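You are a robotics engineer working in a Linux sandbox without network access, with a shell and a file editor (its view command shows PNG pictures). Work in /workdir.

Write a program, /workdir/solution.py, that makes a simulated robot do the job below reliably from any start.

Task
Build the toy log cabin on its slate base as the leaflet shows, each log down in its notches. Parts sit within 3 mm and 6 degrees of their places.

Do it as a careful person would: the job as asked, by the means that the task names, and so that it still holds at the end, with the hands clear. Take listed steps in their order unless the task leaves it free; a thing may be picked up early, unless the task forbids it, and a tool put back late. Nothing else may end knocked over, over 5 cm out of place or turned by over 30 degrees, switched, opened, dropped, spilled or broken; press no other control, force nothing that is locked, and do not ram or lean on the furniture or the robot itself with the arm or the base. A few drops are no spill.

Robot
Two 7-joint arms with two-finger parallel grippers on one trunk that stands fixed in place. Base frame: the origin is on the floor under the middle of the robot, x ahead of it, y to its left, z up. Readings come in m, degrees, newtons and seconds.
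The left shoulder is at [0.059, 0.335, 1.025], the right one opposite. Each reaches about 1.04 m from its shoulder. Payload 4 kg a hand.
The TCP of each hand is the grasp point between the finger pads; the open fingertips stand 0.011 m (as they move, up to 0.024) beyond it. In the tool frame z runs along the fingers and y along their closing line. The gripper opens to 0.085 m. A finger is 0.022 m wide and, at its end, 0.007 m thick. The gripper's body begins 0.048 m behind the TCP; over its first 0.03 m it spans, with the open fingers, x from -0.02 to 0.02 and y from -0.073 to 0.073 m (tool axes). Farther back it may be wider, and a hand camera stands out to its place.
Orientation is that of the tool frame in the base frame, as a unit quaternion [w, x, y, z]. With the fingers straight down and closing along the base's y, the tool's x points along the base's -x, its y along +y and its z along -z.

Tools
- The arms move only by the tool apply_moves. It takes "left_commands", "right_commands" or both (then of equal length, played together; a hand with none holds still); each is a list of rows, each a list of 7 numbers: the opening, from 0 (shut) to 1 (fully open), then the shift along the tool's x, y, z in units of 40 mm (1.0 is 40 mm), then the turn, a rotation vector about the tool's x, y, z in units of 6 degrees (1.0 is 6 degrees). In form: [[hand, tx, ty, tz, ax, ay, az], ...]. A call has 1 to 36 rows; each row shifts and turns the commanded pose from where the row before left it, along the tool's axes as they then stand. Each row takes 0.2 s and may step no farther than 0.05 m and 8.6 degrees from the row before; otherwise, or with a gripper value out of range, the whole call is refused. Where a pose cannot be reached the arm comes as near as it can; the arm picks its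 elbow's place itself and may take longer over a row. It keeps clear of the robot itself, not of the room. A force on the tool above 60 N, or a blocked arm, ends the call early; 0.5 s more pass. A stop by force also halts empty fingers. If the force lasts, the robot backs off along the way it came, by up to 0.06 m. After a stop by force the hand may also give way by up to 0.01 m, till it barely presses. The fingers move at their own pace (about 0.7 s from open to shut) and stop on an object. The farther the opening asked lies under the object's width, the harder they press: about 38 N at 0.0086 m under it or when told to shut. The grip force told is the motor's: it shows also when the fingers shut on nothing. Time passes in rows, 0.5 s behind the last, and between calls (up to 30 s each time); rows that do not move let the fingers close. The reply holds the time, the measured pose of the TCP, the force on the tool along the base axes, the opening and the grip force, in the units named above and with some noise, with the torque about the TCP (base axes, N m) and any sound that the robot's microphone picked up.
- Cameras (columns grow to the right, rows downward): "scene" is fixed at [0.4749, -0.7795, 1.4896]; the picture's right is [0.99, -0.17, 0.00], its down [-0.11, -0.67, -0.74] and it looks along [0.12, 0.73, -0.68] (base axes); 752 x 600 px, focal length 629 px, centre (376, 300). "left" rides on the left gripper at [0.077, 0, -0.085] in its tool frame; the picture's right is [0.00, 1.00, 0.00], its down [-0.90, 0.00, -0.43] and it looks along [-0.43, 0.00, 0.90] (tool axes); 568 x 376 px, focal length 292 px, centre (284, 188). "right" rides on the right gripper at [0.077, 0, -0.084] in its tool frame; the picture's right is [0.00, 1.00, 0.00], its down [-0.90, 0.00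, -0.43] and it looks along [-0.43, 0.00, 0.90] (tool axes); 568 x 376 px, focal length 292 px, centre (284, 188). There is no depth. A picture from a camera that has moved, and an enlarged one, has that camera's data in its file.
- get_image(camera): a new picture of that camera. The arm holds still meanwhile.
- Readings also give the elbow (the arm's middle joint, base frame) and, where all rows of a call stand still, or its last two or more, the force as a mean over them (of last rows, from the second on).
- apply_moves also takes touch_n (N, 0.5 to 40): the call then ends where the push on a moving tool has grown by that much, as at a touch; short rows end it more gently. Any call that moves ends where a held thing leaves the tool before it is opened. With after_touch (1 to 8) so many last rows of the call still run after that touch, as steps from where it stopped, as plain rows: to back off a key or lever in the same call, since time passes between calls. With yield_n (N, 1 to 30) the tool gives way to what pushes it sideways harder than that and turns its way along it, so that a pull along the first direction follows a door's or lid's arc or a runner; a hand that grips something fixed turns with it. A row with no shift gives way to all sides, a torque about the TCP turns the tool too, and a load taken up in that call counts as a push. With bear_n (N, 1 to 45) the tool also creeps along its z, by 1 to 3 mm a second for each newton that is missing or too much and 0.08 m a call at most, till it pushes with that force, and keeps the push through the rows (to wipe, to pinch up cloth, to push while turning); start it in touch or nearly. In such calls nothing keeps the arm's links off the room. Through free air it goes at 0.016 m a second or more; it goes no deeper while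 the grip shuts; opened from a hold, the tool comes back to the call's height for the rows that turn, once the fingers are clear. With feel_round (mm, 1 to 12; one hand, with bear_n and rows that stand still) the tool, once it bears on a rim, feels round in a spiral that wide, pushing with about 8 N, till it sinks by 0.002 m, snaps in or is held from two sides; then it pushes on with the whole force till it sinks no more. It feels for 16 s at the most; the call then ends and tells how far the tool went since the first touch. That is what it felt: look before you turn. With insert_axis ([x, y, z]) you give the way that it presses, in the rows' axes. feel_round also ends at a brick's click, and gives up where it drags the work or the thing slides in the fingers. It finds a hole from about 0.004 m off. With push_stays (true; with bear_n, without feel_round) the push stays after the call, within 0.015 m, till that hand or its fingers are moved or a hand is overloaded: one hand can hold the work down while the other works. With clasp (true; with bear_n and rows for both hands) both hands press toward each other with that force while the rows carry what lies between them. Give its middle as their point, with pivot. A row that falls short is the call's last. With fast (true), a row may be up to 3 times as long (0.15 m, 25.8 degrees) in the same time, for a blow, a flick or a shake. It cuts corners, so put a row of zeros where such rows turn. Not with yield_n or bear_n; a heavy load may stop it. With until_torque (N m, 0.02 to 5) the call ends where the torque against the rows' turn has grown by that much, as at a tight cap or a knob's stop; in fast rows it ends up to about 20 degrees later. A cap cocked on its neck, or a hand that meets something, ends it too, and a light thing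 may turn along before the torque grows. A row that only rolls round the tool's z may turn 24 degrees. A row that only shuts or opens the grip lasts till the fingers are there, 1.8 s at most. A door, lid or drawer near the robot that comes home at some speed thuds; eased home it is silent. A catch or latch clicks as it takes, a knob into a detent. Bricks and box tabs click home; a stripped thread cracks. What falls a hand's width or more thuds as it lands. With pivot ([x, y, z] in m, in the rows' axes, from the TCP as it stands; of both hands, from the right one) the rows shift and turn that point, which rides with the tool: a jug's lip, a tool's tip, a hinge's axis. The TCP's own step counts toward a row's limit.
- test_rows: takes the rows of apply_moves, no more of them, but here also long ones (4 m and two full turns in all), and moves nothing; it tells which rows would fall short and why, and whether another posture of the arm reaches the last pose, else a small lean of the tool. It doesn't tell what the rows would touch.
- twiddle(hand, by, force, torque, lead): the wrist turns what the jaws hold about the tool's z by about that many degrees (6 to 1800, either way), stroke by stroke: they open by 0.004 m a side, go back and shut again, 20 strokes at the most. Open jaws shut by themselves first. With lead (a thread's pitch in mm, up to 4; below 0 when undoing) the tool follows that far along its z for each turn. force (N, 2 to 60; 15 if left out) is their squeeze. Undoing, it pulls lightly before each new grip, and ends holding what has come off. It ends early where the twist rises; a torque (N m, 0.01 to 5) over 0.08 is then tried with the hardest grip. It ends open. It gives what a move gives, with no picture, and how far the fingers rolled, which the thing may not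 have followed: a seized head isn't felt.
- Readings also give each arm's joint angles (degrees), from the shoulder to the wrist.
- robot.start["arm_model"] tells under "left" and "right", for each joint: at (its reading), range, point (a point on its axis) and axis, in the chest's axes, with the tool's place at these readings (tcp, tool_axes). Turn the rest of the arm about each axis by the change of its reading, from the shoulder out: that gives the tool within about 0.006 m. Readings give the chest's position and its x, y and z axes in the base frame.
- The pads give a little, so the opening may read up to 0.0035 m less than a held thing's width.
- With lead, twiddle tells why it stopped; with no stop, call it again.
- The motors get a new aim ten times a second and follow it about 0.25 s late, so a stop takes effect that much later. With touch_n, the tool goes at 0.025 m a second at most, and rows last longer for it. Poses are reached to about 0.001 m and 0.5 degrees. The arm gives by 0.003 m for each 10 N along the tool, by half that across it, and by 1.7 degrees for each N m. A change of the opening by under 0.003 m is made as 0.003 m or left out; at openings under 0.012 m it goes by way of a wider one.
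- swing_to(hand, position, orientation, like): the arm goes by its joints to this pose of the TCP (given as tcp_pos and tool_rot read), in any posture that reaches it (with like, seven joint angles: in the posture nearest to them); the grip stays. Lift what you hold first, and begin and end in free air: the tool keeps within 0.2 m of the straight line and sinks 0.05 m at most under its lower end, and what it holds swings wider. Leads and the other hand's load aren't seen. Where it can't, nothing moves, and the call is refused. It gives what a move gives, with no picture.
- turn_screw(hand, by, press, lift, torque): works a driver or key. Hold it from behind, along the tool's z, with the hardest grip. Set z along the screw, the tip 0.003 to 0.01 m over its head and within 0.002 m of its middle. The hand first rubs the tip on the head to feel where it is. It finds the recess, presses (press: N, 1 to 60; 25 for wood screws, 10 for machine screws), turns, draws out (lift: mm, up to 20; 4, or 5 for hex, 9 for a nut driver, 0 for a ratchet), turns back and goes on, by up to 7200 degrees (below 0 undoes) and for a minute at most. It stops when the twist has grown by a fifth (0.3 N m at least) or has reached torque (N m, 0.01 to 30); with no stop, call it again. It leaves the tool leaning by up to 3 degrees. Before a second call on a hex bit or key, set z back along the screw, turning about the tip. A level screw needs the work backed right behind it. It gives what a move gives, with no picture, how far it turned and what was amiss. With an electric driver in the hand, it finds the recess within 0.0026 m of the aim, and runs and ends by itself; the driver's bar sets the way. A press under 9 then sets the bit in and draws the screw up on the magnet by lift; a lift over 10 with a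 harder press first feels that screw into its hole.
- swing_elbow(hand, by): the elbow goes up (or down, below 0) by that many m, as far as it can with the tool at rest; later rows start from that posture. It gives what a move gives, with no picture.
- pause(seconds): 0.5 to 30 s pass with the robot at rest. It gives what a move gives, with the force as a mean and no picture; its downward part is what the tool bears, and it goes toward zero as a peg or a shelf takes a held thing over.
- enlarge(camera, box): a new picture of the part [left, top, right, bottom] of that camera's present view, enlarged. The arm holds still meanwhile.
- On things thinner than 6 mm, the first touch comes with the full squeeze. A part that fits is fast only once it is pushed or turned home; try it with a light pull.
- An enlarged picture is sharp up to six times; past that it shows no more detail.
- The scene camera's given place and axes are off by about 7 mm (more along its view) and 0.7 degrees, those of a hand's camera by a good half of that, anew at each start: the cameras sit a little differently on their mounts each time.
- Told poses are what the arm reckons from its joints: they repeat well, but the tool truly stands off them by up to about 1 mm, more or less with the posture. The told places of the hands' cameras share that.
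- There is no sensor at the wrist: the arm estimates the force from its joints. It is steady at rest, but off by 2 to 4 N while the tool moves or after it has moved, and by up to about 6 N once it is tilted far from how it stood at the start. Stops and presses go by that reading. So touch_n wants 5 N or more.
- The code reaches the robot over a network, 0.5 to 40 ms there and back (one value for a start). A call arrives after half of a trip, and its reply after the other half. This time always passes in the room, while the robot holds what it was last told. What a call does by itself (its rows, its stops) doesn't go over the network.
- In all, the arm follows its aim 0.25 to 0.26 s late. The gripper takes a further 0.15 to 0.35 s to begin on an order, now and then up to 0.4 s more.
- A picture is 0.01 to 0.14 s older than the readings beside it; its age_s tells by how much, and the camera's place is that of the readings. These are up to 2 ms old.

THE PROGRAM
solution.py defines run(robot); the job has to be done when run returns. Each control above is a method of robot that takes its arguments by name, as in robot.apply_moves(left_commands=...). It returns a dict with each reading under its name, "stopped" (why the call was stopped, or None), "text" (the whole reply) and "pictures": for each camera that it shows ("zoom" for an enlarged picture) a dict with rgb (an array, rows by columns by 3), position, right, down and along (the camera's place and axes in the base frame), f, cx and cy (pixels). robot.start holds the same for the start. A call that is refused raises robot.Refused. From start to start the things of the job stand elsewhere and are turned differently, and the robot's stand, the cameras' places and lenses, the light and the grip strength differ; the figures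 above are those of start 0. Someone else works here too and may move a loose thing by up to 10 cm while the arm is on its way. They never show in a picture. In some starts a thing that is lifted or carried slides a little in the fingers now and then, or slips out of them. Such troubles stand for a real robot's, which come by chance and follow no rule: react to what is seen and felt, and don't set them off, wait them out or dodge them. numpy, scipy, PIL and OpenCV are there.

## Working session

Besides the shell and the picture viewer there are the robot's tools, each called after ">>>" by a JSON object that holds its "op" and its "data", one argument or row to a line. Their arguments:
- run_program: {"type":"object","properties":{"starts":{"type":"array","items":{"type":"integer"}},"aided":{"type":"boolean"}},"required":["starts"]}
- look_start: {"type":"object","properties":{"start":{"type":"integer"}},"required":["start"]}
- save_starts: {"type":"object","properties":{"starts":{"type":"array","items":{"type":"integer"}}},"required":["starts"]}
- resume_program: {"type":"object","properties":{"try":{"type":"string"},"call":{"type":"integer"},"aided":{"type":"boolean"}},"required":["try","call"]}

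Start 0 reads:
t: 0.0
left_tcp_pos: [0.4237, 0.1784, 1.0777]
left_tool_rot: [0.0, 0.0, 1.0, 0.0]
left_contact_force: [0.0, 0.0, 0.0]
left_torque: [0.0, 0.0, 0.0]
left_gripper_width: 0.0851
left_grip_force: 0.1
left_joint angles: [-7.1, 15.1, -38.9, 86.7, 9.5, 81.6, 147.8]
left_elbow: [0.1639, 0.35, 1.4319]
right_tcp_pos: [0.4436, -0.122, 1.0468]
right_tool_rot: [0.0, 0.0, 1.0, 0.0]
right_contact_force: [0.0, 0.0, 0.0]
right_torque: [0.0, 0.0, 0.0]
right_gripper_width: 0.0851
right_grip_force: 0.1
right_joint angles: [4.7, 21.5, -34.5, 83.8, 12.3, 78.5, 140.2]
right_elbow: [0.211, -0.324, 1.4177]
chest position: [0.0001, -0.0002, 1.0248]
chest axes: [[1.0, 0.0, 0.0], [0.0, 1.0, 0.0], [0.0, 0.0, 1.0]]
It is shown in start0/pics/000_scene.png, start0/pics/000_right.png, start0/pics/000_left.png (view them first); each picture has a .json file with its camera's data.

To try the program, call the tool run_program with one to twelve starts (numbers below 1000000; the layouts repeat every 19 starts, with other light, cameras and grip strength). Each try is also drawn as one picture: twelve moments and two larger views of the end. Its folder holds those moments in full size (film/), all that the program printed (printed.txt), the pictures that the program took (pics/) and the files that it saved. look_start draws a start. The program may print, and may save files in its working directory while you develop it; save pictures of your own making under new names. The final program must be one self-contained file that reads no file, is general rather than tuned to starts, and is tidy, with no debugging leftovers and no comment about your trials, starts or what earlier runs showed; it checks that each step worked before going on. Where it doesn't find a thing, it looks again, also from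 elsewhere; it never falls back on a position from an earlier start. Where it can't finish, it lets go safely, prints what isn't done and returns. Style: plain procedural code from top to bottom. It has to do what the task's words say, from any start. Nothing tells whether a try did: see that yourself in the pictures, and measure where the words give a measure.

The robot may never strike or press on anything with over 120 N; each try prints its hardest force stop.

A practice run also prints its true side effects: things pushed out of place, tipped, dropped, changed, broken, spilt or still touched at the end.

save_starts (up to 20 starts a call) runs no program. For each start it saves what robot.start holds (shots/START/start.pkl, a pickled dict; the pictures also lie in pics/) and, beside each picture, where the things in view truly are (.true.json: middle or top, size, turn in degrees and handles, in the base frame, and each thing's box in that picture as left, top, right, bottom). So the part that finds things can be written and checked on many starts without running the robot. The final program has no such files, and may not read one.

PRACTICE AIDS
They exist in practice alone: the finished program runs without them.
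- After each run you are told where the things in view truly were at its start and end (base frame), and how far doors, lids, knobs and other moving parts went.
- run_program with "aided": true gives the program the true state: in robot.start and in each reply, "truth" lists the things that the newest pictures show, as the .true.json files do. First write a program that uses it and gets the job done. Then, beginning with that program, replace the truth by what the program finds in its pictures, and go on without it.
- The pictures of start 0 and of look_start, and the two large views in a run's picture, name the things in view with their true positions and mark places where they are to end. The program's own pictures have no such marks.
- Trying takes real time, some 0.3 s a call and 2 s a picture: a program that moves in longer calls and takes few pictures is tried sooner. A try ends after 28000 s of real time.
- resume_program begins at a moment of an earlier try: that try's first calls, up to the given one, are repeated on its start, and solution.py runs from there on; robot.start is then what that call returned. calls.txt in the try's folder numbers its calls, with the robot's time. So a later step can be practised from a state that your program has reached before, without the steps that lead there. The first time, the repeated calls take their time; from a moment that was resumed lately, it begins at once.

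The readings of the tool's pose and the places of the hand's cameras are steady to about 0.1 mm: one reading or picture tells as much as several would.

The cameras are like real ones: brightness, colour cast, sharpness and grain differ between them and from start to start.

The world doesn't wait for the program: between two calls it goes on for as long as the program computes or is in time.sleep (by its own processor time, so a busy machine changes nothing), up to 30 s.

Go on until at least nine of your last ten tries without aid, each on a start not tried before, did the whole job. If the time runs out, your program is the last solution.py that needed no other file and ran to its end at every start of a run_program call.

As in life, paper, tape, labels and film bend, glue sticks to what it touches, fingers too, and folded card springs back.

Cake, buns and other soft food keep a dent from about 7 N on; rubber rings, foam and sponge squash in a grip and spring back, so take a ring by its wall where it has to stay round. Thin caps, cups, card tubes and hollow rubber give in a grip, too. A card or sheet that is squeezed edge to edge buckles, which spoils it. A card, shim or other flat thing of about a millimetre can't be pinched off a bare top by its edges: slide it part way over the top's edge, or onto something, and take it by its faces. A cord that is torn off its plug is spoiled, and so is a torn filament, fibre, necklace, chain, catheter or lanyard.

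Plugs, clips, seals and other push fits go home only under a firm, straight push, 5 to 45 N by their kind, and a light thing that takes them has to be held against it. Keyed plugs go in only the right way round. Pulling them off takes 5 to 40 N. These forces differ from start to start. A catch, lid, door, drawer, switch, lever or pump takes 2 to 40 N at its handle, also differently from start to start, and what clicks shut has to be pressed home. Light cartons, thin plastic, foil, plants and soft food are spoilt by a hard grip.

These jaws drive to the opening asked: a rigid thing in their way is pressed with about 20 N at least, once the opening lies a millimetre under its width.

```bash
cd /workdir; ls -laR . | head -50; nproc; free -g; python3 -V
```

```text
.:
total 16
drwxr-xr-x  4 agent agent 4096 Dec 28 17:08 .
drwxr-xr-x 22 root  root  4096 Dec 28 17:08 ..
drwxr-xr-x  2 agent agent 4096 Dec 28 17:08 pics
drwxr-xr-x  3 agent agent 4096 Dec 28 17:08 start0

./pics:
total 8
drwxr-xr-x 2 agent agent 4096 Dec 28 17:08 .
drwxr-xr-x 4 agent agent 4096 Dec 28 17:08 ..

./start0:
total 12
drwxr-xr-x 3 agent agent 4096 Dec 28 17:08 .
drwxr-xr-x 4 agent agent 4096 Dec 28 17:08 ..
drwxr-xr-x 2 agent agent 4096 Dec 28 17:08 pics

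./start0/pics:
total 1244
drwxr-xr-x 2 agent agent   4096 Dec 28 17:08 .
drwxr-xr-x 3 agent agent   4096 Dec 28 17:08 ..
-rw-r--r-- 1 agent agent    194 Jan  1  1970 000_left.json
-rw-r--r-- 1 agent agent 335845 Jan  1  1970 000_left.png
-rw-r--r-- 1 agent agent    194 Jan  1  1970 000_right.json
-rw-r--r-- 1 agent agent 338463 Jan  1  1970 000_right.png
-rw-r--r-- 1 agent agent    199 Jan  1  1970 000_scene.json
-rw-r--r-- 1 agent agent 576767 Jan  1  1970 000_scene.png
2
               total        used        free      shared  buff/cache   available
Mem:               3           0           3           0           0           3
Swap:              0           0           0
Python 3.13.15
```

View /workdir/start0/pics/000_scene.png

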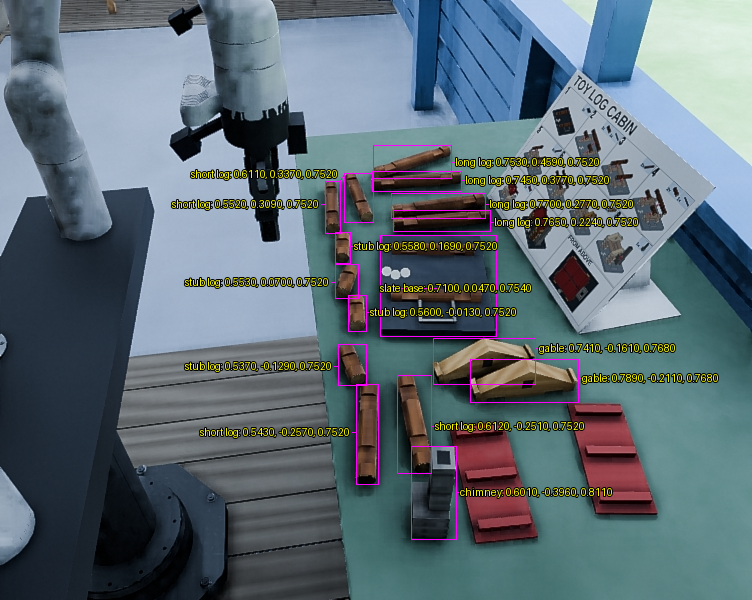

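View /workdir/start0/pics/000_right.png

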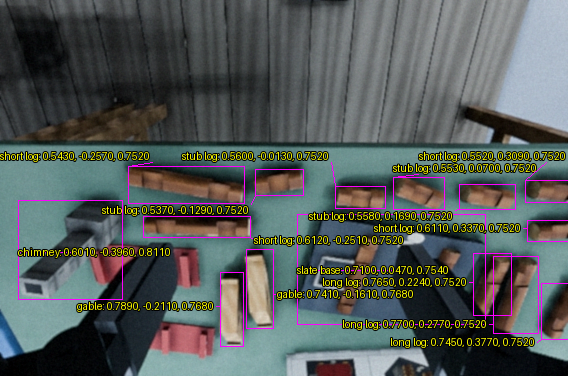

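View /workdir/start0/pics/000_left.png

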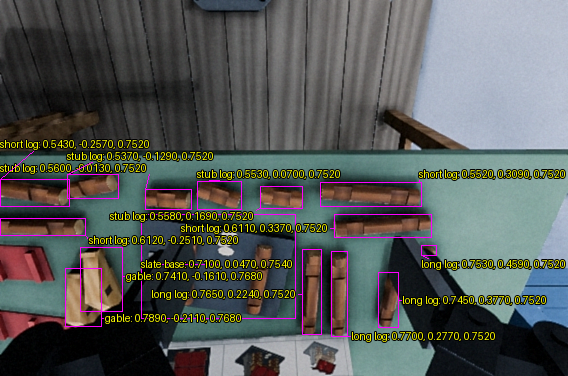

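>>> {"op": "save_starts", "data": {
  "starts": [0,1,2,3,4,5,6,7,8,9,10,11,12,13,14,15,16,17,18]
}}

```text
shots/0: start.pkl, pics/000_scene.true.json, pics/000_right.true.json, pics/000_left.true.json
shots/1: start.pkl, pics/000_scene.true.json, pics/000_right.true.json, pics/000_left.true.json
shots/2: start.pkl, pics/000_scene.true.json, pics/000_right.true.json, pics/000_left.true.json
shots/3: start.pkl, pics/000_scene.true.json, pics/000_right.true.json, pics/000_left.true.json
shots/4: start.pkl, pics/000_scene.true.json, pics/000_right.true.json, pics/000_left.true.json
shots/5: start.pkl, pics/000_scene.true.json, pics/000_right.true.json, pics/000_left.true.json
shots/6: start.pkl, pics/000_scene.true.json, pics/000_right.true.json, pics/000_left.true.json
shots/7: start.pkl, pics/000_scene.true.json, pics/000_right.true.json, pics/000_left.true.json
shots/8: start.pkl, pics/000_scene.true.json, pics/000_right.true.json, pics/000_left.true.json
shots/9: start.pkl, pics/000_scene.true.json, pics/000_right.true.json, pics/000_left.true.json
shots/10: start.pkl, pics/000_scene.true.json, pics/000_right.true.json, pics/000_left.true.json
shots/11: start.pkl, pics/000_scene.true.json, pics/000_right.true.json, pics/000_left.true.json
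shots/12: start.pkl, pics/000_scene.true.json, pics/000_right.true.json, pics/000_left.true.json
shots/13: start.pkl, pics/000_scene.true.json, pics/000_right.true.json, pics/000_left.true.json
shots/14: start.pkl, pics/000_scene.true.json, pics/000_right.true.json, pics/000_left.true.json
shots/15: start.pkl, pics/000_scene.true.json, pics/000_right.true.json, pics/000_left.true.json
shots/16: start.pkl, pics/000_scene.true.json, pics/000_right.true.json, pics/000_left.true.json
shots/17: start.pkl, pics/000_scene.true.json, pics/000_right.true.json, pics/000_left.true.json
shots/18: start.pkl, pics/000_scene.true.json, pics/000_right.true.json, pics/000_left.true.json
```

```bash
cd /workdir; cat start0/pics/*.json; pip list 2>/dev/null
```

```text
{"position": [0.3474, 0.1784, 1.1605], "right": [-0.0007, 1.0, 0.0012], "down": [0.9029, 0.0001, 0.4298], "along": [0.4298, 0.0013, -0.9029], "f": 291.7, "cx": 284.0, "cy": 188.0, "age_s": 0.05}{"position": [0.367, -0.1222, 1.1315], "right": [-0.0002, 1.0, 0.0007], "down": [0.9024, -0.0001, 0.431], "along": [0.431, 0.0007, -0.9024], "f": 291.7, "cx": 284.0, "cy": 188.0, "age_s": 0.036}{"position": [0.4749, -0.7795, 1.4896], "right": [0.9862, -0.1655, 0.0], "down": [-0.1122, -0.6685, -0.7352], "along": [0.1217, 0.7251, -0.6778], "f": 628.7, "cx": 376.0, "cy": 300.0, "age_s": 0.104}
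```

```bash
cd /workdir; ls shots/0 shots/0/pics; cat shots/0/pics/000_scene.true.json; python3 -c "
import pickle
d=pickle.load(open('shots/0/start.pkl','rb'))
for k,v in d.items():
    if k=='pictures':
        for c,p in v.items(): print(c,{a:(b if a!='rgb' else b.shape) for a,b in p.items()})
    else: print(k,v)
"; python3 -c "
import numpy,scipy,cv2,PIL;print(numpy.__version__,scipy.__version__,cv2.__version__,PIL.__version__)
import importlib
for m in ['matplotlib','sklearn','torch','numba','mujoco','skimage']:
    try: importlib.import_module(m);print(m)
    except Exception as e: print('no',m)
"; which gcc g++ cc
```

```text
shots/0:
pics
start.pkl

shots/0/pics:
000_left.json
000_left.png
000_left.true.json
000_right.json
000_right.png
000_right.true.json
000_scene.json
000_scene.png
000_scene.true.json
{"time_s": 0.0, "things": [{"name": "slate base", "centre": [0.71, 0.047, 0.754], "size": [0.26, 0.19, 0.028], "yaw": -100.0, "tilt": 0, "foot_top_z": [0.74, 0.768], "box": [380, 235, 496, 336]}, {"name": "long log", "centre": [0.753, 0.459, 0.752], "size": [0.194, 0.027, 0.024], "yaw": 21.0, "tilt": 0, "foot_top_z": [0.74, 0.764], "box": [373, 145, 451, 178]}, {"name": "stub log", "centre": [0.558, 0.169, 0.752], "size": [0.064, 0.027, 0.024], "yaw": -99.0, "tilt": 0, "foot_top_z": [0.74, 0.764], "box": [335, 232, 350, 263]}, {"name": "stub log", "centre": [0.553, 0.07, 0.752], "size": [0.064, 0.027, 0.024], "yaw": -111.0, "tilt": 0, "foot_top_z": [0.74, 0.764], "box": [335, 264, 358, 298]}, {"name": "short log", "centre": [0.552, 0.309, 0.752], "size": [0.154, 0.027, 0.024], "yaw": -94.0, "tilt": 0, "foot_top_z": [0.74, 0.764], "box": [325, 181, 340, 233]}, {"name": "short log", "centre": [0.611, 0.337, 0.752], "size": [0.154, 0.027, 0.024], "yaw": -85.0, "tilt":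 0, "foot_top_z": [0.74, 0.764], "box": [344, 173, 373, 222]}, {"name": "long log", "centre": [0.745, 0.377, 0.752], "size": [0.194, 0.027, 0.024], "yaw": -1.0, "tilt": 0, "foot_top_z": [0.74, 0.764], "box": [372, 171, 461, 191]}, {"name": "stub log", "centre": [0.56, -0.013, 0.752], "size": [0.064, 0.027, 0.024], "yaw": -95.0, "tilt": 0, "foot_top_z": [0.74, 0.764], "box": [348, 295, 366, 331]}, {"name": "stub log", "centre": [0.537, -0.129, 0.752], "size": [0.064, 0.027, 0.024], "yaw": -80.0, "tilt": 0, "foot_top_z": [0.74, 0.764], "box": [338, 344, 366, 385]}, {"name": "short log", "centre": [0.543, -0.257, 0.752], "size": [0.154, 0.027, 0.024], "yaw": -100.0, "tilt": 0, "foot_top_z": [0.74, 0.764], "box": [356, 384, 378, 484]}, {"name": "short log", "centre": [0.612, -0.251, 0.752], "size": [0.154, 0.027, 0.024], "yaw": -91.0, "tilt": 0, "foot_top_z": [0.74, 0.764], "box": [397, 375, 431, 473]}, {"name": "long log", "centre": [0.77, 0.277, 0.752], "size": [0.194, 0.027, 0.024], "yaw": 4.0, "tilt": 0, "foot_top_z": [0.74, 0.764], "box": [391, 193, 485, 218]}, {"name": "long log", "centre": [0.765, 0.224, 0.752], "size": [0.194, 0.027, 0.024], "yaw": -1.0, "tilt": 0, "foot_top_z": [0.74, 0.764], "box": [393, 210, 490, 231]}, {"name": "gable", "centre": [0.741, -0.161, 0.768], "size": [0.16, 0.026, 0.057], "yaw": 5.0, "tilt": 0, "foot_top_z": [0.74, 0.797], "box": [433, 338, 535, 384]}, {"name": "gable", "centre": [0.789, -0.211, 0.768], "size": [0.16, 0.026, 0.057], "yaw": -1.0, "tilt": 0, "foot_top_z": [0.74, 0.797], "box": [470, 359, 578, 402]}, {"name": "chimney", "centre": [0.601, -0.396, 0.811], "size": [0.045, 0.05, 0.142], "yaw": -11.0, "tilt": 0, "foot_top_z": [0.74, 0.882], "box": [411, 446, 456, 539]}]}stopped None
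text t: 0.0
left_tcp_pos: [0.4237, 0.1784, 1.0777]
left_tool_rot: [0.0, 0.0, 1.0, 0.0]
left_contact_force: [0.0, 0.0, 0.0]
left_torque: [0.0, 0.0, 0.0]
left_gripper_width: 0.0851
left_grip_force: 0.1
left_joint angles: [-7.1, 15.1, -38.9, 86.7, 9.5, 81.6, 147.8]
left_elbow: [0.1639, 0.35, 1.4319]
right_tcp_pos: [0.4436, -0.122, 1.0468]
right_tool_rot: [0.0, 0.0, 1.0, 0.0]
right_contact_force: [0.0, 0.0, 0.0]
right_torque: [0.0, 0.0, 0.0]
right_gripper_width: 0.0851
right_grip_force: 0.1
right_joint angles: [4.7, 21.5, -34.5, 83.8, 12.3, 78.5, 140.2]
right_elbow: [0.211, -0.324, 1.4177]
chest position: [0.0001, -0.0002, 1.0248]
chest axes: [[1.0, 0.0, 0.0], [0.0, 1.0, 0.0], [0.0, 0.0, 1.0]]
t 0.0
left_tcp_pos [0.4237, 0.1784, 1.0777]
left_tool_rot [0.0, 0.0, 1.0, 0.0]
left_contact_force [0.0, 0.0, 0.0]
left_torque [0.0, 0.0, 0.0]
left_gripper_width 0.0851
left_grip_force 0.1
left_joint angles [-7.1, 15.1, -38.9, 86.7, 9.5, 81.6, 147.8]
left_elbow [0.1639, 0.35, 1.4319]
right_tcp_pos [0.4436, -0.122, 1.0468]
right_tool_rot [0.0, 0.0, 1.0, 0.0]
right_contact_force [0.0, 0.0, 0.0]
right_torque [0.0, 0.0, 0.0]
right_gripper_width 0.0851
right_grip_force 0.1
right_joint angles [4.7, 21.5, -34.5, 83.8, 12.3, 78.5, 140.2]
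right_elbow [0.211, -0.324, 1.4177]
chest position [0.0001, -0.0002, 1.0248]
chest axes [[1.0, 0.0, 0.0], [0.0, 1.0, 0.0], [0.0, 0.0, 1.0]]
scene {'position': array([ 0.4749, -0.7795,  1.4896]), 'right': array([ 0.9862, -0.1655,  0.    ]), 'down': array([-0.1122, -0.6685, -0.7352]), 'along': array([ 0.1217,  0.7251, -0.6778]), 'f': 628.7, 'cx': 376.0, 'cy': 300.0, 'age_s': 0.104, 'rgb': (600, 752, 3)}
right {'position': array([ 0.367 , -0.1222,  1.1315]), 'right': array([-2.e-04,  1.e+00,  7.e-04]), 'down': array([ 9.024e-01, -1.000e-04,  4.310e-01]), 'along': array([ 4.310e-01,  7.000e-04, -9.024e-01]), 'f': 291.7, 'cx': 284.0, 'cy': 188.0, 'age_s': 0.036, 'rgb': (376, 568, 3)}
left {'position': array([0.3474, 0.1784, 1.1605]), 'right': array([-7.0e-04,  1.0e+00,  1.2e-03]), 'down': array([9.029e-01, 1.000e-04, 4.298e-01]), 'along': array([ 0.4298,  0.0013, -0.9029]), 'f': 291.7, 'cx': 284.0, 'cy': 188.0, 'age_s': 0.05, 'rgb': (376, 568, 3)}
arm_model {'left': {'at': [-7.12, 15.1, -38.87, 86.69, 9.49, 81.57, 147.82], 'range': [[-175.0, 175.0], [-126.0, 126.0], [-175.0, 175.0], [2.0, 145.0], [-175.0, 175.0], [-117.0, 117.0], [-175.0, 175.0]], 'point': [[0.06, 0.33, -0.1284], [0.0593, 0.3353, 0.0], [0.1129, 0.3485, 0.2031], [0.1641, 0.3498, 0.4073], [0.3354, 0.2346, 0.3777], [0.424, 0.1787, 0.3622], [0.4238, 0.1785, 0.1947]], 'axis': [[0.0, 0.0, -1.0], [-0.1239, 0.9923, 0.0], [0.2585, 0.0323, 0.9655], [0.5047, 0.8477, -0.1634], [0.8373, -0.5267, -0.1468], [0.5325, 0.8465, -0.0003], [-0.0003, -0.0002, -1.0]], 'slides': [False, False, False, False, False, False, False], 'tcp': [0.4238, 0.1785, 0.0527], 'tool_axes': [[-1.0, -0.0002, 0.0003], [-0.0002, 1.0, -0.0002], [-0.0003, -0.0002, -1.0]]}, 'right': {'at': [4.69, 21.47, -34.54, 83.81, 12.29, 78.51, 140.18], 'range': [[-175.0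, 175.0], [-126.0, 126.0], [-175.0, 175.0], [2.0, 145.0], [-175.0, 175.0], [-117.0, 117.0], [-175.0, 175.0]], 'point': [[0.06, -0.33, -0.1284], [0.0604, -0.3354, 0.0], [0.1377, -0.3354, 0.1958], [0.2107, -0.3242, 0.3929], [0.3638, -0.1885, 0.3527], [0.4434, -0.1219, 0.3316], [0.4434, -0.1219, 0.1641]], 'axis': [[0.0, 0.0, 1.0], [-0.0817, 0.9967, 0.0], [-0.3647, -0.0299, -0.9306], [-0.5932, 0.7779, 0.2075], [-0.7529, -0.6273, 0.1993], [-0.6403, 0.7681, -0.001], [-0.0006, 0.0008, 1.0]], 'slides': [False, False, False, False, False, False, False], 'tcp': [0.4435, -0.122, 0.0221], 'tool_axes': [[-1.0, 0.0002, -0.0006], [0.0002, 1.0, -0.0008], [0.0006, -0.0008, -1.0]]}}
2.3.5 1.16.1 4.12.0 12.3.0
no matplotlib
no sklearn
no torch
no numba
mujoco
no skimagewhich: no gcc in (/usr/local/sbin:/usr/local/bin:/usr/sbin:/usr/bin:/sbin:/bin)
which: no g++ in (/usr/local/sbin:/usr/local/bin:/usr/sbin:/usr/bin:/sbin:/bin)
which: no cc in (/usr/local/sbin:/usr/local/bin:/usr/sbin:/usr/bin:/sbin:/bin)
```

>>> {"op": "look_start", "data": {
  "start": 1
}}

```text
t: 0.0
left_tcp_pos: [0.4795, 0.2551, 1.0392]
left_tool_rot: [0.0, -0.001, 1.0, 0.001]
left_contact_force: [0.0, 0.0, 0.0]
left_torque: [0.0, 0.0, 0.0]
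left_gripper_width: 0.085
left_grip_force: 0.2
left_joint angles: [-28.7, 27.7, -60.4, 86.3, 24.2, 80.2, 146.9]
left_elbow: [0.2229, 0.429, 1.4]
right_tcp_pos: [0.5201, -0.1563, 1.0022]
right_tool_rot: [0.0, -0.001, 1.0, 0.002]
right_contact_force: [0.0, 0.0, 0.0]
right_torque: [0.0, 0.0, 0.0]
right_gripper_width: 0.085
right_grip_force: 0.0
right_joint angles: [-3.5, 32.6, -41.0, 78.5, 21.2, 76.6, 142.2]
right_elbow: [0.2821, -0.3501, 1.3821]
chest position: [0.0001, 0.0001, 1.0248]
chest axes: [[1.0, 0.0, 0.0], [0.0, 1.0, 0.0], [0.0, 0.0, 1.0]]
pictures: runs/002_start1/pics/000_scene.png, runs/002_start1/pics/000_right.png, runs/002_start1/pics/000_left.png
```

View /workdir/runs/002_start1/pics/000_scene.png

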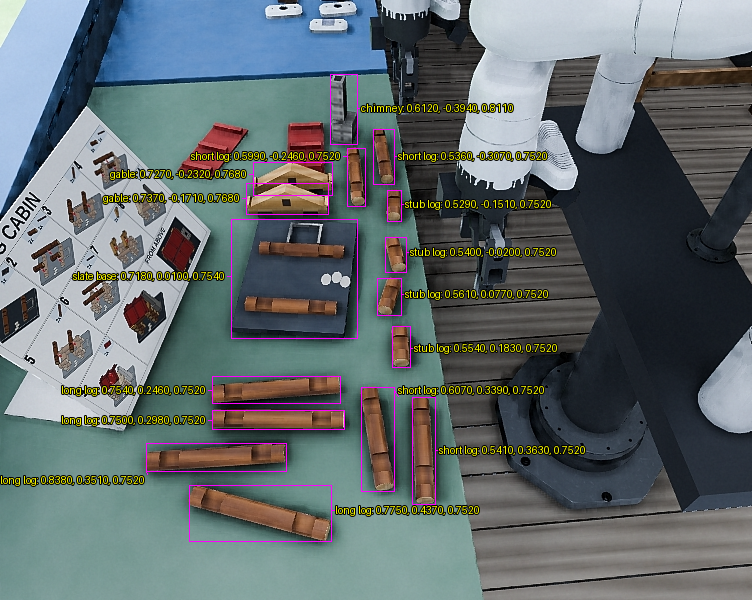

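```bash
cd /workdir; mkdir -p dev; cat > dev/mont.py <<'E'
import sys
from PIL import Image
out=sys.argv[1]; cols=int(sys.argv[2]); sc=float(sys.argv[3]); fs=sys.argv[4:]
ims=[Image.open(f).convert('RGB') for f in fs]
ims=[i.resize((int(i.width*sc),int(i.height*sc)),Image.LANCZOS) for i in ims]
w=max(i.width for i in ims);h=max(i.height for i in ims)
M=Image.new('RGB',(w*cols,h*((len(ims)+cols-1)//cols)))
for k,i in enumerate(ims): M.paste(i,(k%cols*w,k//cols*h))
M.save(out)
E
python3 dev/mont.py dev/m.png 3 0.85 shots/{0,2,3,4,5,6}/pics/000_scene.png
```

```text
(no output)
```

View /workdir/dev/m.png

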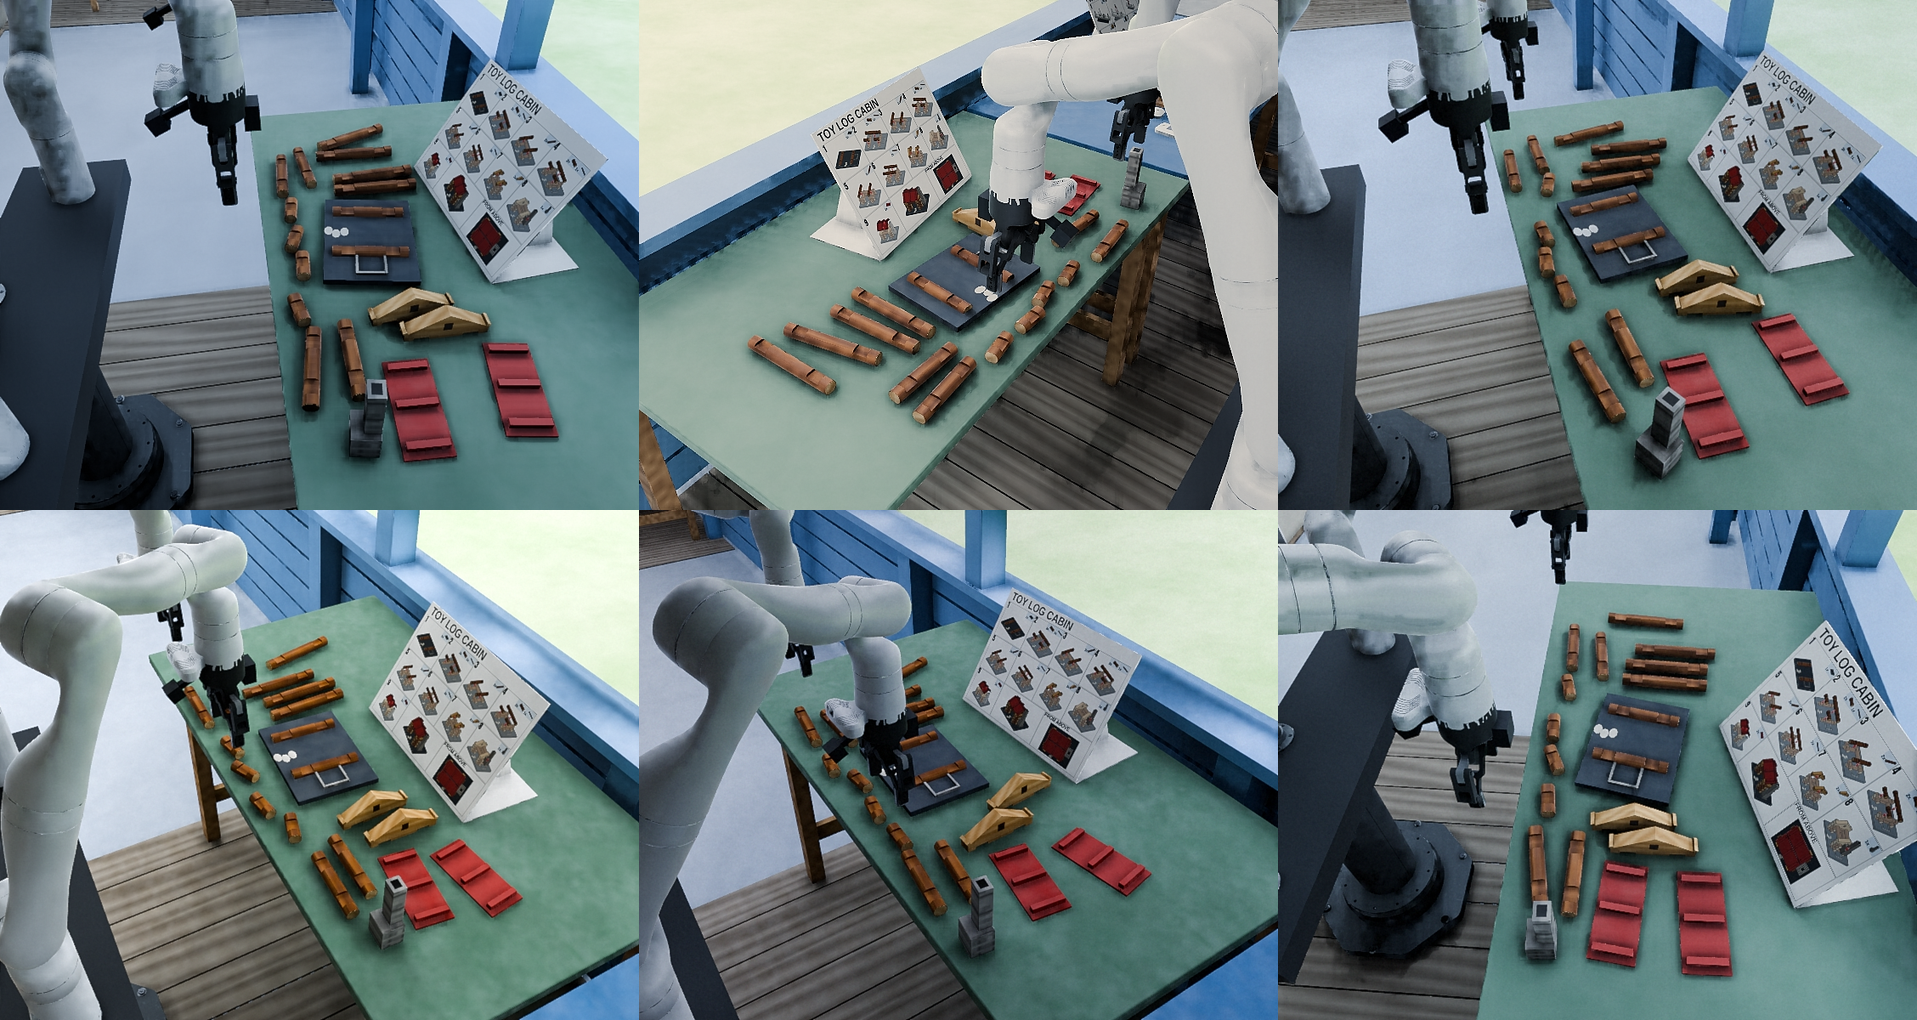

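```bash
cd /workdir; python3 - <<'E'
import json,pickle
for s in range(19):
    th={}
    for c in ['scene','left','right']:
        for t in json.load(open(f'shots/{s}/pics/000_{c}.true.json'))['things']:
            th[(t['name'],tuple(t['centre']))]=t
    d=pickle.load(open(f'shots/{s}/start.pkl','rb'))
    print(s,len(th),'L',d['left_tcp_pos'],'R',d['right_tcp_pos'],'cam',d['pictures']['scene']['position'],d['pictures']['scene']['f'],d['pictures']['left']['f'],d['pictures']['right']['f'],d['chest position'])
    for n in sorted(set(k[0] for k in th)):
        print('   ',n,[ (*t['centre'][:2],t['yaw']) for k,t in sorted(th.items(),key=lambda a:-a[0][1][1]) if k[0]==n], set((tuple(t['size']),t['foot_top_z'][0]) for k,t in th.items() if k[0]==n) if s<3 else '')
E
```

```text
0 16 L [0.4237, 0.1784, 1.0777] R [0.4436, -0.122, 1.0468] cam [ 0.4749 -0.7795  1.4896] 628.7 291.7 291.7 [0.0001, -0.0002, 1.0248]
    chimney [(0.601, -0.396, -11.0)] {((0.045, 0.05, 0.142), 0.74)}
    gable [(0.741, -0.161, 5.0), (0.789, -0.211, -1.0)] {((0.16, 0.026, 0.057), 0.74)}
    long log [(0.753, 0.459, 21.0), (0.745, 0.377, -1.0), (0.77, 0.277, 4.0), (0.765, 0.224, -1.0)] {((0.194, 0.027, 0.024), 0.74)}
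    short log [(0.611, 0.337, -85.0), (0.552, 0.309, -94.0), (0.612, -0.251, -91.0), (0.543, -0.257, -100.0)] {((0.154, 0.027, 0.024), 0.74)}
    slate base [(0.71, 0.047, -100.0)] {((0.26, 0.19, 0.028), 0.74)}
    stub log [(0.558, 0.169, -99.0), (0.553, 0.07, -111.0), (0.56, -0.013, -95.0), (0.537, -0.129, -80.0)] {((0.064, 0.027, 0.024), 0.74)}
1 16 L [0.4795, 0.2551, 1.0392] R [0.5201, -0.1563, 1.0022] cam [0.6382 0.7493 1.5926] 615.7 291.7 291.7 [0.0001, 0.0001, 1.0248]
    chimney [(0.612, -0.394, -17.0)] {((0.045, 0.05, 0.142), 0.74)}
    gable [(0.737, -0.171, -5.0), (0.727, -0.232, 0.0)] {((0.16, 0.026, 0.057), 0.74)}
    long log [(0.775, 0.437, -19.0), (0.838, 0.351, -1.0), (0.75, 0.298, -5.0), (0.754, 0.246, 0.0)] {((0.194, 0.027, 0.024), 0.74)}
    short log [(0.541, 0.363, -95.0), (0.607, 0.339, -87.0), (0.599, -0.246, -90.0), (0.536, -0.307, -89.0)] {((0.154, 0.027, 0.024), 0.74)}
    slate base [(0.718, 0.01, -99.0)] {((0.26, 0.19, 0.028), 0.74)}
    stub log [(0.554, 0.183, -94.0), (0.561, 0.077, -110.0), (0.54, -0.02, -86.0), (0.529, -0.151, -97.0)] {((0.064, 0.027, 0.024), 0.74)}
2 16 L [0.4824, 0.2514, 0.9976] R [0.5025, -0.2057, 1.0117] cam [0.045  0.9907 1.6435] 824.2 291.7 291.7 [0.0, 0.0001, 1.0247]
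    chimney [(0.564, -0.446, 9.0)] {((0.045, 0.05, 0.142), 0.74)}
    gable [(0.791, -0.13, -6.0), (0.769, -0.227, 3.0)] {((0.16, 0.026, 0.057), 0.74)}
    long log [(0.812, 0.434, 0.0), (0.79, 0.353, 12.0), (0.756, 0.276, 4.0), (0.759, 0.22, -1.0)] {((0.194, 0.027, 0.024), 0.74)}
    short log [(0.557, 0.318, -88.0), (0.61, 0.308, -93.0), (0.614, -0.253, -96.0), (0.529, -0.254, -86.0)] {((0.154, 0.027, 0.024), 0.74)}
    slate base [(0.709, 0.046, -96.0)] {((0.26, 0.19, 0.028), 0.74)}
    stub log [(0.539, 0.178, -83.0), (0.533, 0.081, -94.0), (0.552, -0.001, -81.0), (0.545, -0.093, -82.0)] {((0.064, 0.027, 0.024), 0.74)}
3 16 L [0.5444, 0.2869, 0.9825] R [0.4227, -0.182, 1.0679] cam [ 0.4112 -0.8037  1.4937] 642.3 291.7 291.7 [-0.0001, -0.0002, 1.0249]
    chimney [(0.606, -0.454, 31.0)] 
    gable [(0.8, -0.145, -2.0), (0.814, -0.212, -13.0)] 
    long log [(0.746, 0.441, 11.0), (0.827, 0.351, -4.0), (0.783, 0.282, -3.0), (0.743, 0.217, 0.0)] 
    short log [(0.595, 0.375, -89.0), (0.522, 0.322, -92.0), (0.626, -0.259, -86.0), (0.555, -0.308, -79.0)] 
    slate base [(0.704, 0.043, -84.0)] 
    stub log [(0.592, 0.239, -109.0), (0.548, 0.066, -84.0), (0.534, -0.018, -96.0), (0.552, -0.104, -86.0)] 
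4 16 L [0.4702, 0.2727, 1.0324] R [0.4444, -0.1165, 1.0581] cam [ 0.1576 -0.9874  1.8009] 824.2 291.7 291.7 [-0.0002, -0.0, 1.0248]
    chimney [(0.595, -0.423, -3.0)] 
    gable [(0.728, -0.155, 1.0), (0.753, -0.226, -2.0)] 
    long log [(0.849, 0.444, 12.0), (0.743, 0.339, 1.0), (0.774, 0.281, 1.0), (0.769, 0.228, 2.0)] 
    short log [(0.528, 0.342, -91.0), (0.589, 0.316, -97.0), (0.615, -0.265, -91.0), (0.564, -0.288, -92.0)] 
    slate base [(0.703, 0.054, -95.0)] 
    stub log [(0.543, 0.164, -79.0), (0.537, 0.075, -66.0), (0.528, -0.038, -81.0), (0.557, -0.123, -106.0)] 
5 16 L [0.5282, 0.2371, 0.9851] R [0.4964, -0.2212, 0.9846] cam [ 0.1232 -1.0278  1.6982] 824.2 291.7 291.7 [0.0002, -0.0002, 1.0248]
    chimney [(0.547, -0.406, -8.0)] 
    gable [(0.835, -0.138, 5.0), (0.731, -0.204, 0.0)] 
    long log [(0.861, 0.434, 18.0), (0.77, 0.337, 3.0), (0.768, 0.275, -4.0), (0.765, 0.224, -1.0)] 
    short log [(0.559, 0.343, -97.0), (0.618, 0.296, -89.0), (0.537, -0.245, -97.0), (0.603, -0.256, -98.0)] 
    slate base [(0.71, 0.056, -93.0)] 
    stub log [(0.542, 0.169, -100.0), (0.57, 0.084, -84.0), (0.555, -0.019, -98.0), (0.557, -0.118, -92.0)] 
6 16 L [0.545, 0.3106, 0.9873] R [0.4897, -0.2356, 0.9908] cam [ 0.679  -0.6654  1.5813] 605.2 291.7 291.7 [0.0, 0.0, 1.0249]
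    chimney [(0.576, -0.39, 4.0)] 
    gable [(0.717, -0.154, 3.0), (0.754, -0.202, 1.0)] 
    long log [(0.734, 0.455, -4.0), (0.807, 0.339, -2.0), (0.785, 0.281, -2.0), (0.78, 0.227, -3.0)] 
    short log [(0.557, 0.338, -87.0), (0.629, 0.311, -84.0), (0.55, -0.258, -79.0), (0.615, -0.265, -91.0)] 
    slate base [(0.717, 0.035, -101.0)] 
    stub log [(0.559, 0.196, -76.0), (0.539, 0.069, -86.0), (0.551, -0.018, -66.0), (0.551, -0.118, -82.0)] 
7 16 L [0.4142, 0.1991, 1.0841] R [0.5208, -0.1545, 0.9913] cam [0.3262 0.9305 1.8434] 824.2 291.7 291.7 [-0.0001, 0.0001, 1.0249]
    chimney [(0.572, -0.411, 16.0)] 
    gable [(0.755, -0.164, -8.0), (0.731, -0.228, -4.0)] 
    long log [(0.773, 0.439, -8.0), (0.782, 0.37, 7.0), (0.771, 0.29, -6.0), (0.771, 0.223, -3.0)] 
    short log [(0.547, 0.377, -83.0), (0.621, 0.375, -90.0), (0.561, -0.267, -86.0), (0.615, -0.275, -89.0)] 
    slate base [(0.763, 0.029, -71.0)] 
    stub log [(0.553, 0.173, -88.0), (0.587, 0.073, -104.0), (0.551, -0.03, -107.0), (0.585, -0.13, -61.0)] 
8 16 L [0.5046, 0.1998, 1.0284] R [0.5208, -0.1556, 1.01] cam [0.1716 0.9148 1.7867] 824.2 291.7 291.7 [0.0, 0.0001, 1.0246]
    chimney [(0.57, -0.424, 18.0)] 
    gable [(0.763, -0.147, 11.0), (0.728, -0.218, 7.0)] 
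    long log [(0.75, 0.452, -16.0), (0.844, 0.355, -8.0), (0.78, 0.294, -1.0), (0.743, 0.223, 0.0)] 
    short log [(0.548, 0.316, -92.0), (0.609, 0.308, -91.0), (0.564, -0.261, -87.0), (0.615, -0.265, -91.0)] 
    slate base [(0.721, 0.052, -96.0)] 
    stub log [(0.552, 0.182, -100.0), (0.563, 0.062, -74.0), (0.572, -0.032, -97.0), (0.542, -0.114, -96.0)] 
9 16 L [0.4849, 0.2459, 1.0362] R [0.5063, -0.1971, 0.9828] cam [ 0.567  -0.8747  1.4523] 628.9 291.7 291.7 [0.0001, 0.0001, 1.0249]
    chimney [(0.607, -0.409, 22.0)] 
    gable [(0.753, -0.163, -2.0), (0.737, -0.222, -4.0)] 
    long log [(0.798, 0.438, -14.0), (0.747, 0.362, -3.0), (0.785, 0.296, 5.0), (0.759, 0.2, -5.0)] 
    short log [(0.54, 0.314, -95.0), (0.609, 0.263, -90.0), (0.535, -0.256, -96.0), (0.616, -0.262, -82.0)] 
    slate base [(0.703, 0.011, -94.0)] 
    stub log [(0.529, 0.17, -92.0), (0.551, 0.06, -92.0), (0.553, -0.035, -92.0), (0.562, -0.119, -91.0)] 
10 16 L [0.4977, 0.2187, 1.0125] R [0.4232, -0.1807, 1.0779] cam [ 0.3208 -0.572   1.7185] 650.3 291.7 291.7 [-0.0, -0.0, 1.0248]
    chimney [(0.552, -0.426, 8.0)] 
    gable [(0.753, -0.169, 4.0), (0.763, -0.226, -1.0)] 
    long log [(0.84, 0.429, -14.0), (0.78, 0.344, 5.0), (0.767, 0.284, -1.0), (0.765, 0.224, -1.0)] 
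    short log [(0.634, 0.354, -87.0), (0.552, 0.311, -96.0), (0.557, -0.257, -84.0), (0.617, -0.299, -90.0)] 
    slate base [(0.723, 0.042, -74.0)] 
    stub log [(0.559, 0.17, -83.0), (0.539, 0.068, -75.0), (0.549, -0.014, -89.0), (0.53, -0.116, -100.0)] 
11 16 L [0.4971, 0.2195, 1.0347] R [0.5115, -0.1833, 1.0028] cam [ 0.308  -1.1253  1.6319] 824.2 291.7 291.7 [-0.0002, -0.0, 1.0248]
    chimney [(0.585, -0.399, 30.0)] 
    gable [(0.755, -0.158, 5.0), (0.735, -0.235, 0.0)] 
    long log [(0.756, 0.422, -11.0), (0.754, 0.346, -4.0), (0.757, 0.283, -2.0), (0.752, 0.227, 6.0)] 
    short log [(0.551, 0.377, -99.0), (0.612, 0.332, -92.0), (0.616, -0.262, -93.0), (0.551, -0.264, -104.0)] 
    slate base [(0.748, 0.04, -85.0)] 
    stub log [(0.527, 0.185, -88.0), (0.532, 0.063, -97.0), (0.533, -0.026, -95.0), (0.53, -0.132, -93.0)] 
12 16 L [0.5071, 0.1957, 1.0254] R [0.4396, -0.1355, 1.0416] cam [0.1816 0.9366 1.7552] 824.2 291.7 291.7 [-0.0, 0.0, 1.0249]
    chimney [(0.608, -0.439, -9.0)] 
    gable [(0.735, -0.174, -2.0), (0.773, -0.236, -1.0)] 
    long log [(0.765, 0.401, -5.0), (0.765, 0.348, 2.0), (0.751, 0.271, 0.0), (0.749, 0.221, 3.0)] 
    short log [(0.615, 0.347, -89.0), (0.568, 0.341, -91.0), (0.542, -0.263, -85.0), (0.614, -0.304, -85.0)] 
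    slate base [(0.758, 0.036, -106.0)] 
    stub log [(0.545, 0.175, -111.0), (0.563, 0.076, -105.0), (0.547, -0.013, -71.0), (0.54, -0.113, -91.0)] 
13 16 L [0.4954, 0.2232, 1.0153] R [0.4931, -0.2282, 1.0321] cam [ 0.6609 -0.8769  1.4717] 632.1 291.7 291.7 [0.0, 0.0002, 1.0248]
    chimney [(0.603, -0.417, -34.0)] 
    gable [(0.776, -0.151, 3.0), (0.775, -0.229, 6.0)] 
    long log [(0.853, 0.428, 4.0), (0.79, 0.34, -2.0), (0.762, 0.279, 4.0), (0.777, 0.22, -2.0)] 
    short log [(0.616, 0.358, -94.0), (0.546, 0.326, -101.0), (0.62, -0.253, -85.0), (0.53, -0.31, -88.0)] 
    slate base [(0.701, 0.048, -94.0)] 
    stub log [(0.54, 0.161, -82.0), (0.532, 0.072, -95.0), (0.567, -0.018, -94.0), (0.56, -0.167, -90.0)] 
14 16 L [0.4284, 0.167, 1.0824] R [0.515, -0.1727, 1.0011] cam [ 0.2249 -1.0653  1.685 ] 824.2 291.7 291.7 [0.0001, 0.0002, 1.0248]
    chimney [(0.532, -0.419, 4.0)] 
    gable [(0.702, -0.131, 17.0), (0.761, -0.204, -5.0)] 
    long log [(0.808, 0.428, -17.0), (0.779, 0.35, -4.0), (0.749, 0.286, -9.0), (0.765, 0.224, -1.0)] 
    short log [(0.534, 0.365, -85.0), (0.589, 0.32, -88.0), (0.537, -0.259, -81.0), (0.617, -0.287, -72.0)] 
    slate base [(0.703, 0.057, -89.0)] 
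    stub log [(0.538, 0.2, -91.0), (0.532, 0.103, -98.0), (0.557, 0.001, -102.0), (0.573, -0.085, -98.0)] 
15 16 L [0.4796, 0.2554, 1.0645] R [0.5206, -0.1562, 1.0359] cam [ 0.0298 -1.0094  1.5557] 824.2 291.7 291.7 [0.0001, -0.0, 1.0248]
    chimney [(0.592, -0.434, 33.0)] 
    gable [(0.749, -0.157, 1.0), (0.784, -0.229, 1.0)] 
    long log [(0.766, 0.423, -6.0), (0.768, 0.356, 9.0), (0.781, 0.283, 4.0), (0.732, 0.197, -8.0)] 
    short log [(0.562, 0.376, -86.0), (0.627, 0.316, -89.0), (0.547, -0.25, -90.0), (0.607, -0.281, -80.0)] 
    slate base [(0.757, 0.009, -88.0)] 
    stub log [(0.539, 0.159, -95.0), (0.605, 0.11, -91.0), (0.61, 0.0, -115.0), (0.574, -0.095, -104.0)] 
16 16 L [0.4757, 0.2624, 1.0182] R [0.4938, -0.2283, 1.0481] cam [0.012  1.0276 2.279 ] 824.2 291.7 291.7 [-0.0001, -0.0, 1.0248]
    chimney [(0.59, -0.445, -17.0)] 
    gable [(0.75, -0.163, 0.0), (0.751, -0.218, -4.0)] 
    long log [(0.836, 0.446, 19.0), (0.747, 0.342, 0.0), (0.753, 0.288, -1.0), (0.73, 0.207, 7.0)] 
    short log [(0.6, 0.357, -102.0), (0.533, 0.329, -91.0), (0.622, -0.283, -90.0), (0.556, -0.311, -98.0)] 
    slate base [(0.703, 0.009, -95.0)] 
    stub log [(0.589, 0.2, -65.0), (0.562, 0.097, -97.0), (0.529, -0.009, -77.0), (0.548, -0.14, -86.0)] 
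17 16 L [0.4286, 0.1661, 1.0678] R [0.4973, -0.2195, 1.0453] cam [ 0.6009 -0.7844  1.4495] 588.5 291.7 291.7 [0.0, 0.0, 1.0251]
    chimney [(0.534, -0.401, -1.0)] 
    gable [(0.762, -0.165, -7.0), (0.733, -0.23, 2.0)] 
    long log [(0.713, 0.461, 14.0), (0.756, 0.344, 5.0), (0.767, 0.275, 2.0), (0.753, 0.221, -4.0)] 
    short log [(0.537, 0.336, -89.0), (0.618, 0.323, -94.0), (0.619, -0.236, -88.0), (0.54, -0.256, -82.0)] 
    slate base [(0.732, 0.035, -78.0)] 
    stub log [(0.548, 0.176, -108.0), (0.574, 0.089, -98.0), (0.568, -0.019, -102.0), (0.555, -0.106, -84.0)] 
18 16 L [0.4258, 0.1734, 1.0794] R [0.5242, -0.1418, 1.0253] cam [ 0.2161 -1.2668  2.0395] 824.2 291.7 291.7 [0.0, 0.0001, 1.0248]
    chimney [(0.612, -0.428, -28.0)] 
    gable [(0.778, -0.137, -6.0), (0.741, -0.221, -6.0)] 
    long log [(0.763, 0.447, 26.0), (0.792, 0.359, 0.0), (0.827, 0.294, -4.0), (0.778, 0.235, 2.0)] 
    short log [(0.546, 0.338, -85.0), (0.627, 0.321, -87.0), (0.532, -0.272, -86.0), (0.619, -0.286, -84.0)] 
    slate base [(0.718, 0.055, -91.0)] 
    stub log [(0.577, 0.184, -103.0), (0.54, 0.093, -106.0), (0.562, -0.007, -62.0), (0.641, -0.147, -99.0)] 
```

```bash
cd /workdir; python3 dev/mont.py dev/m.png 4 0.62 shots/{7,8,9,10,11,12,13,14,15,16,17,18}/pics/000_scene.png
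```

```text
(no output)
```

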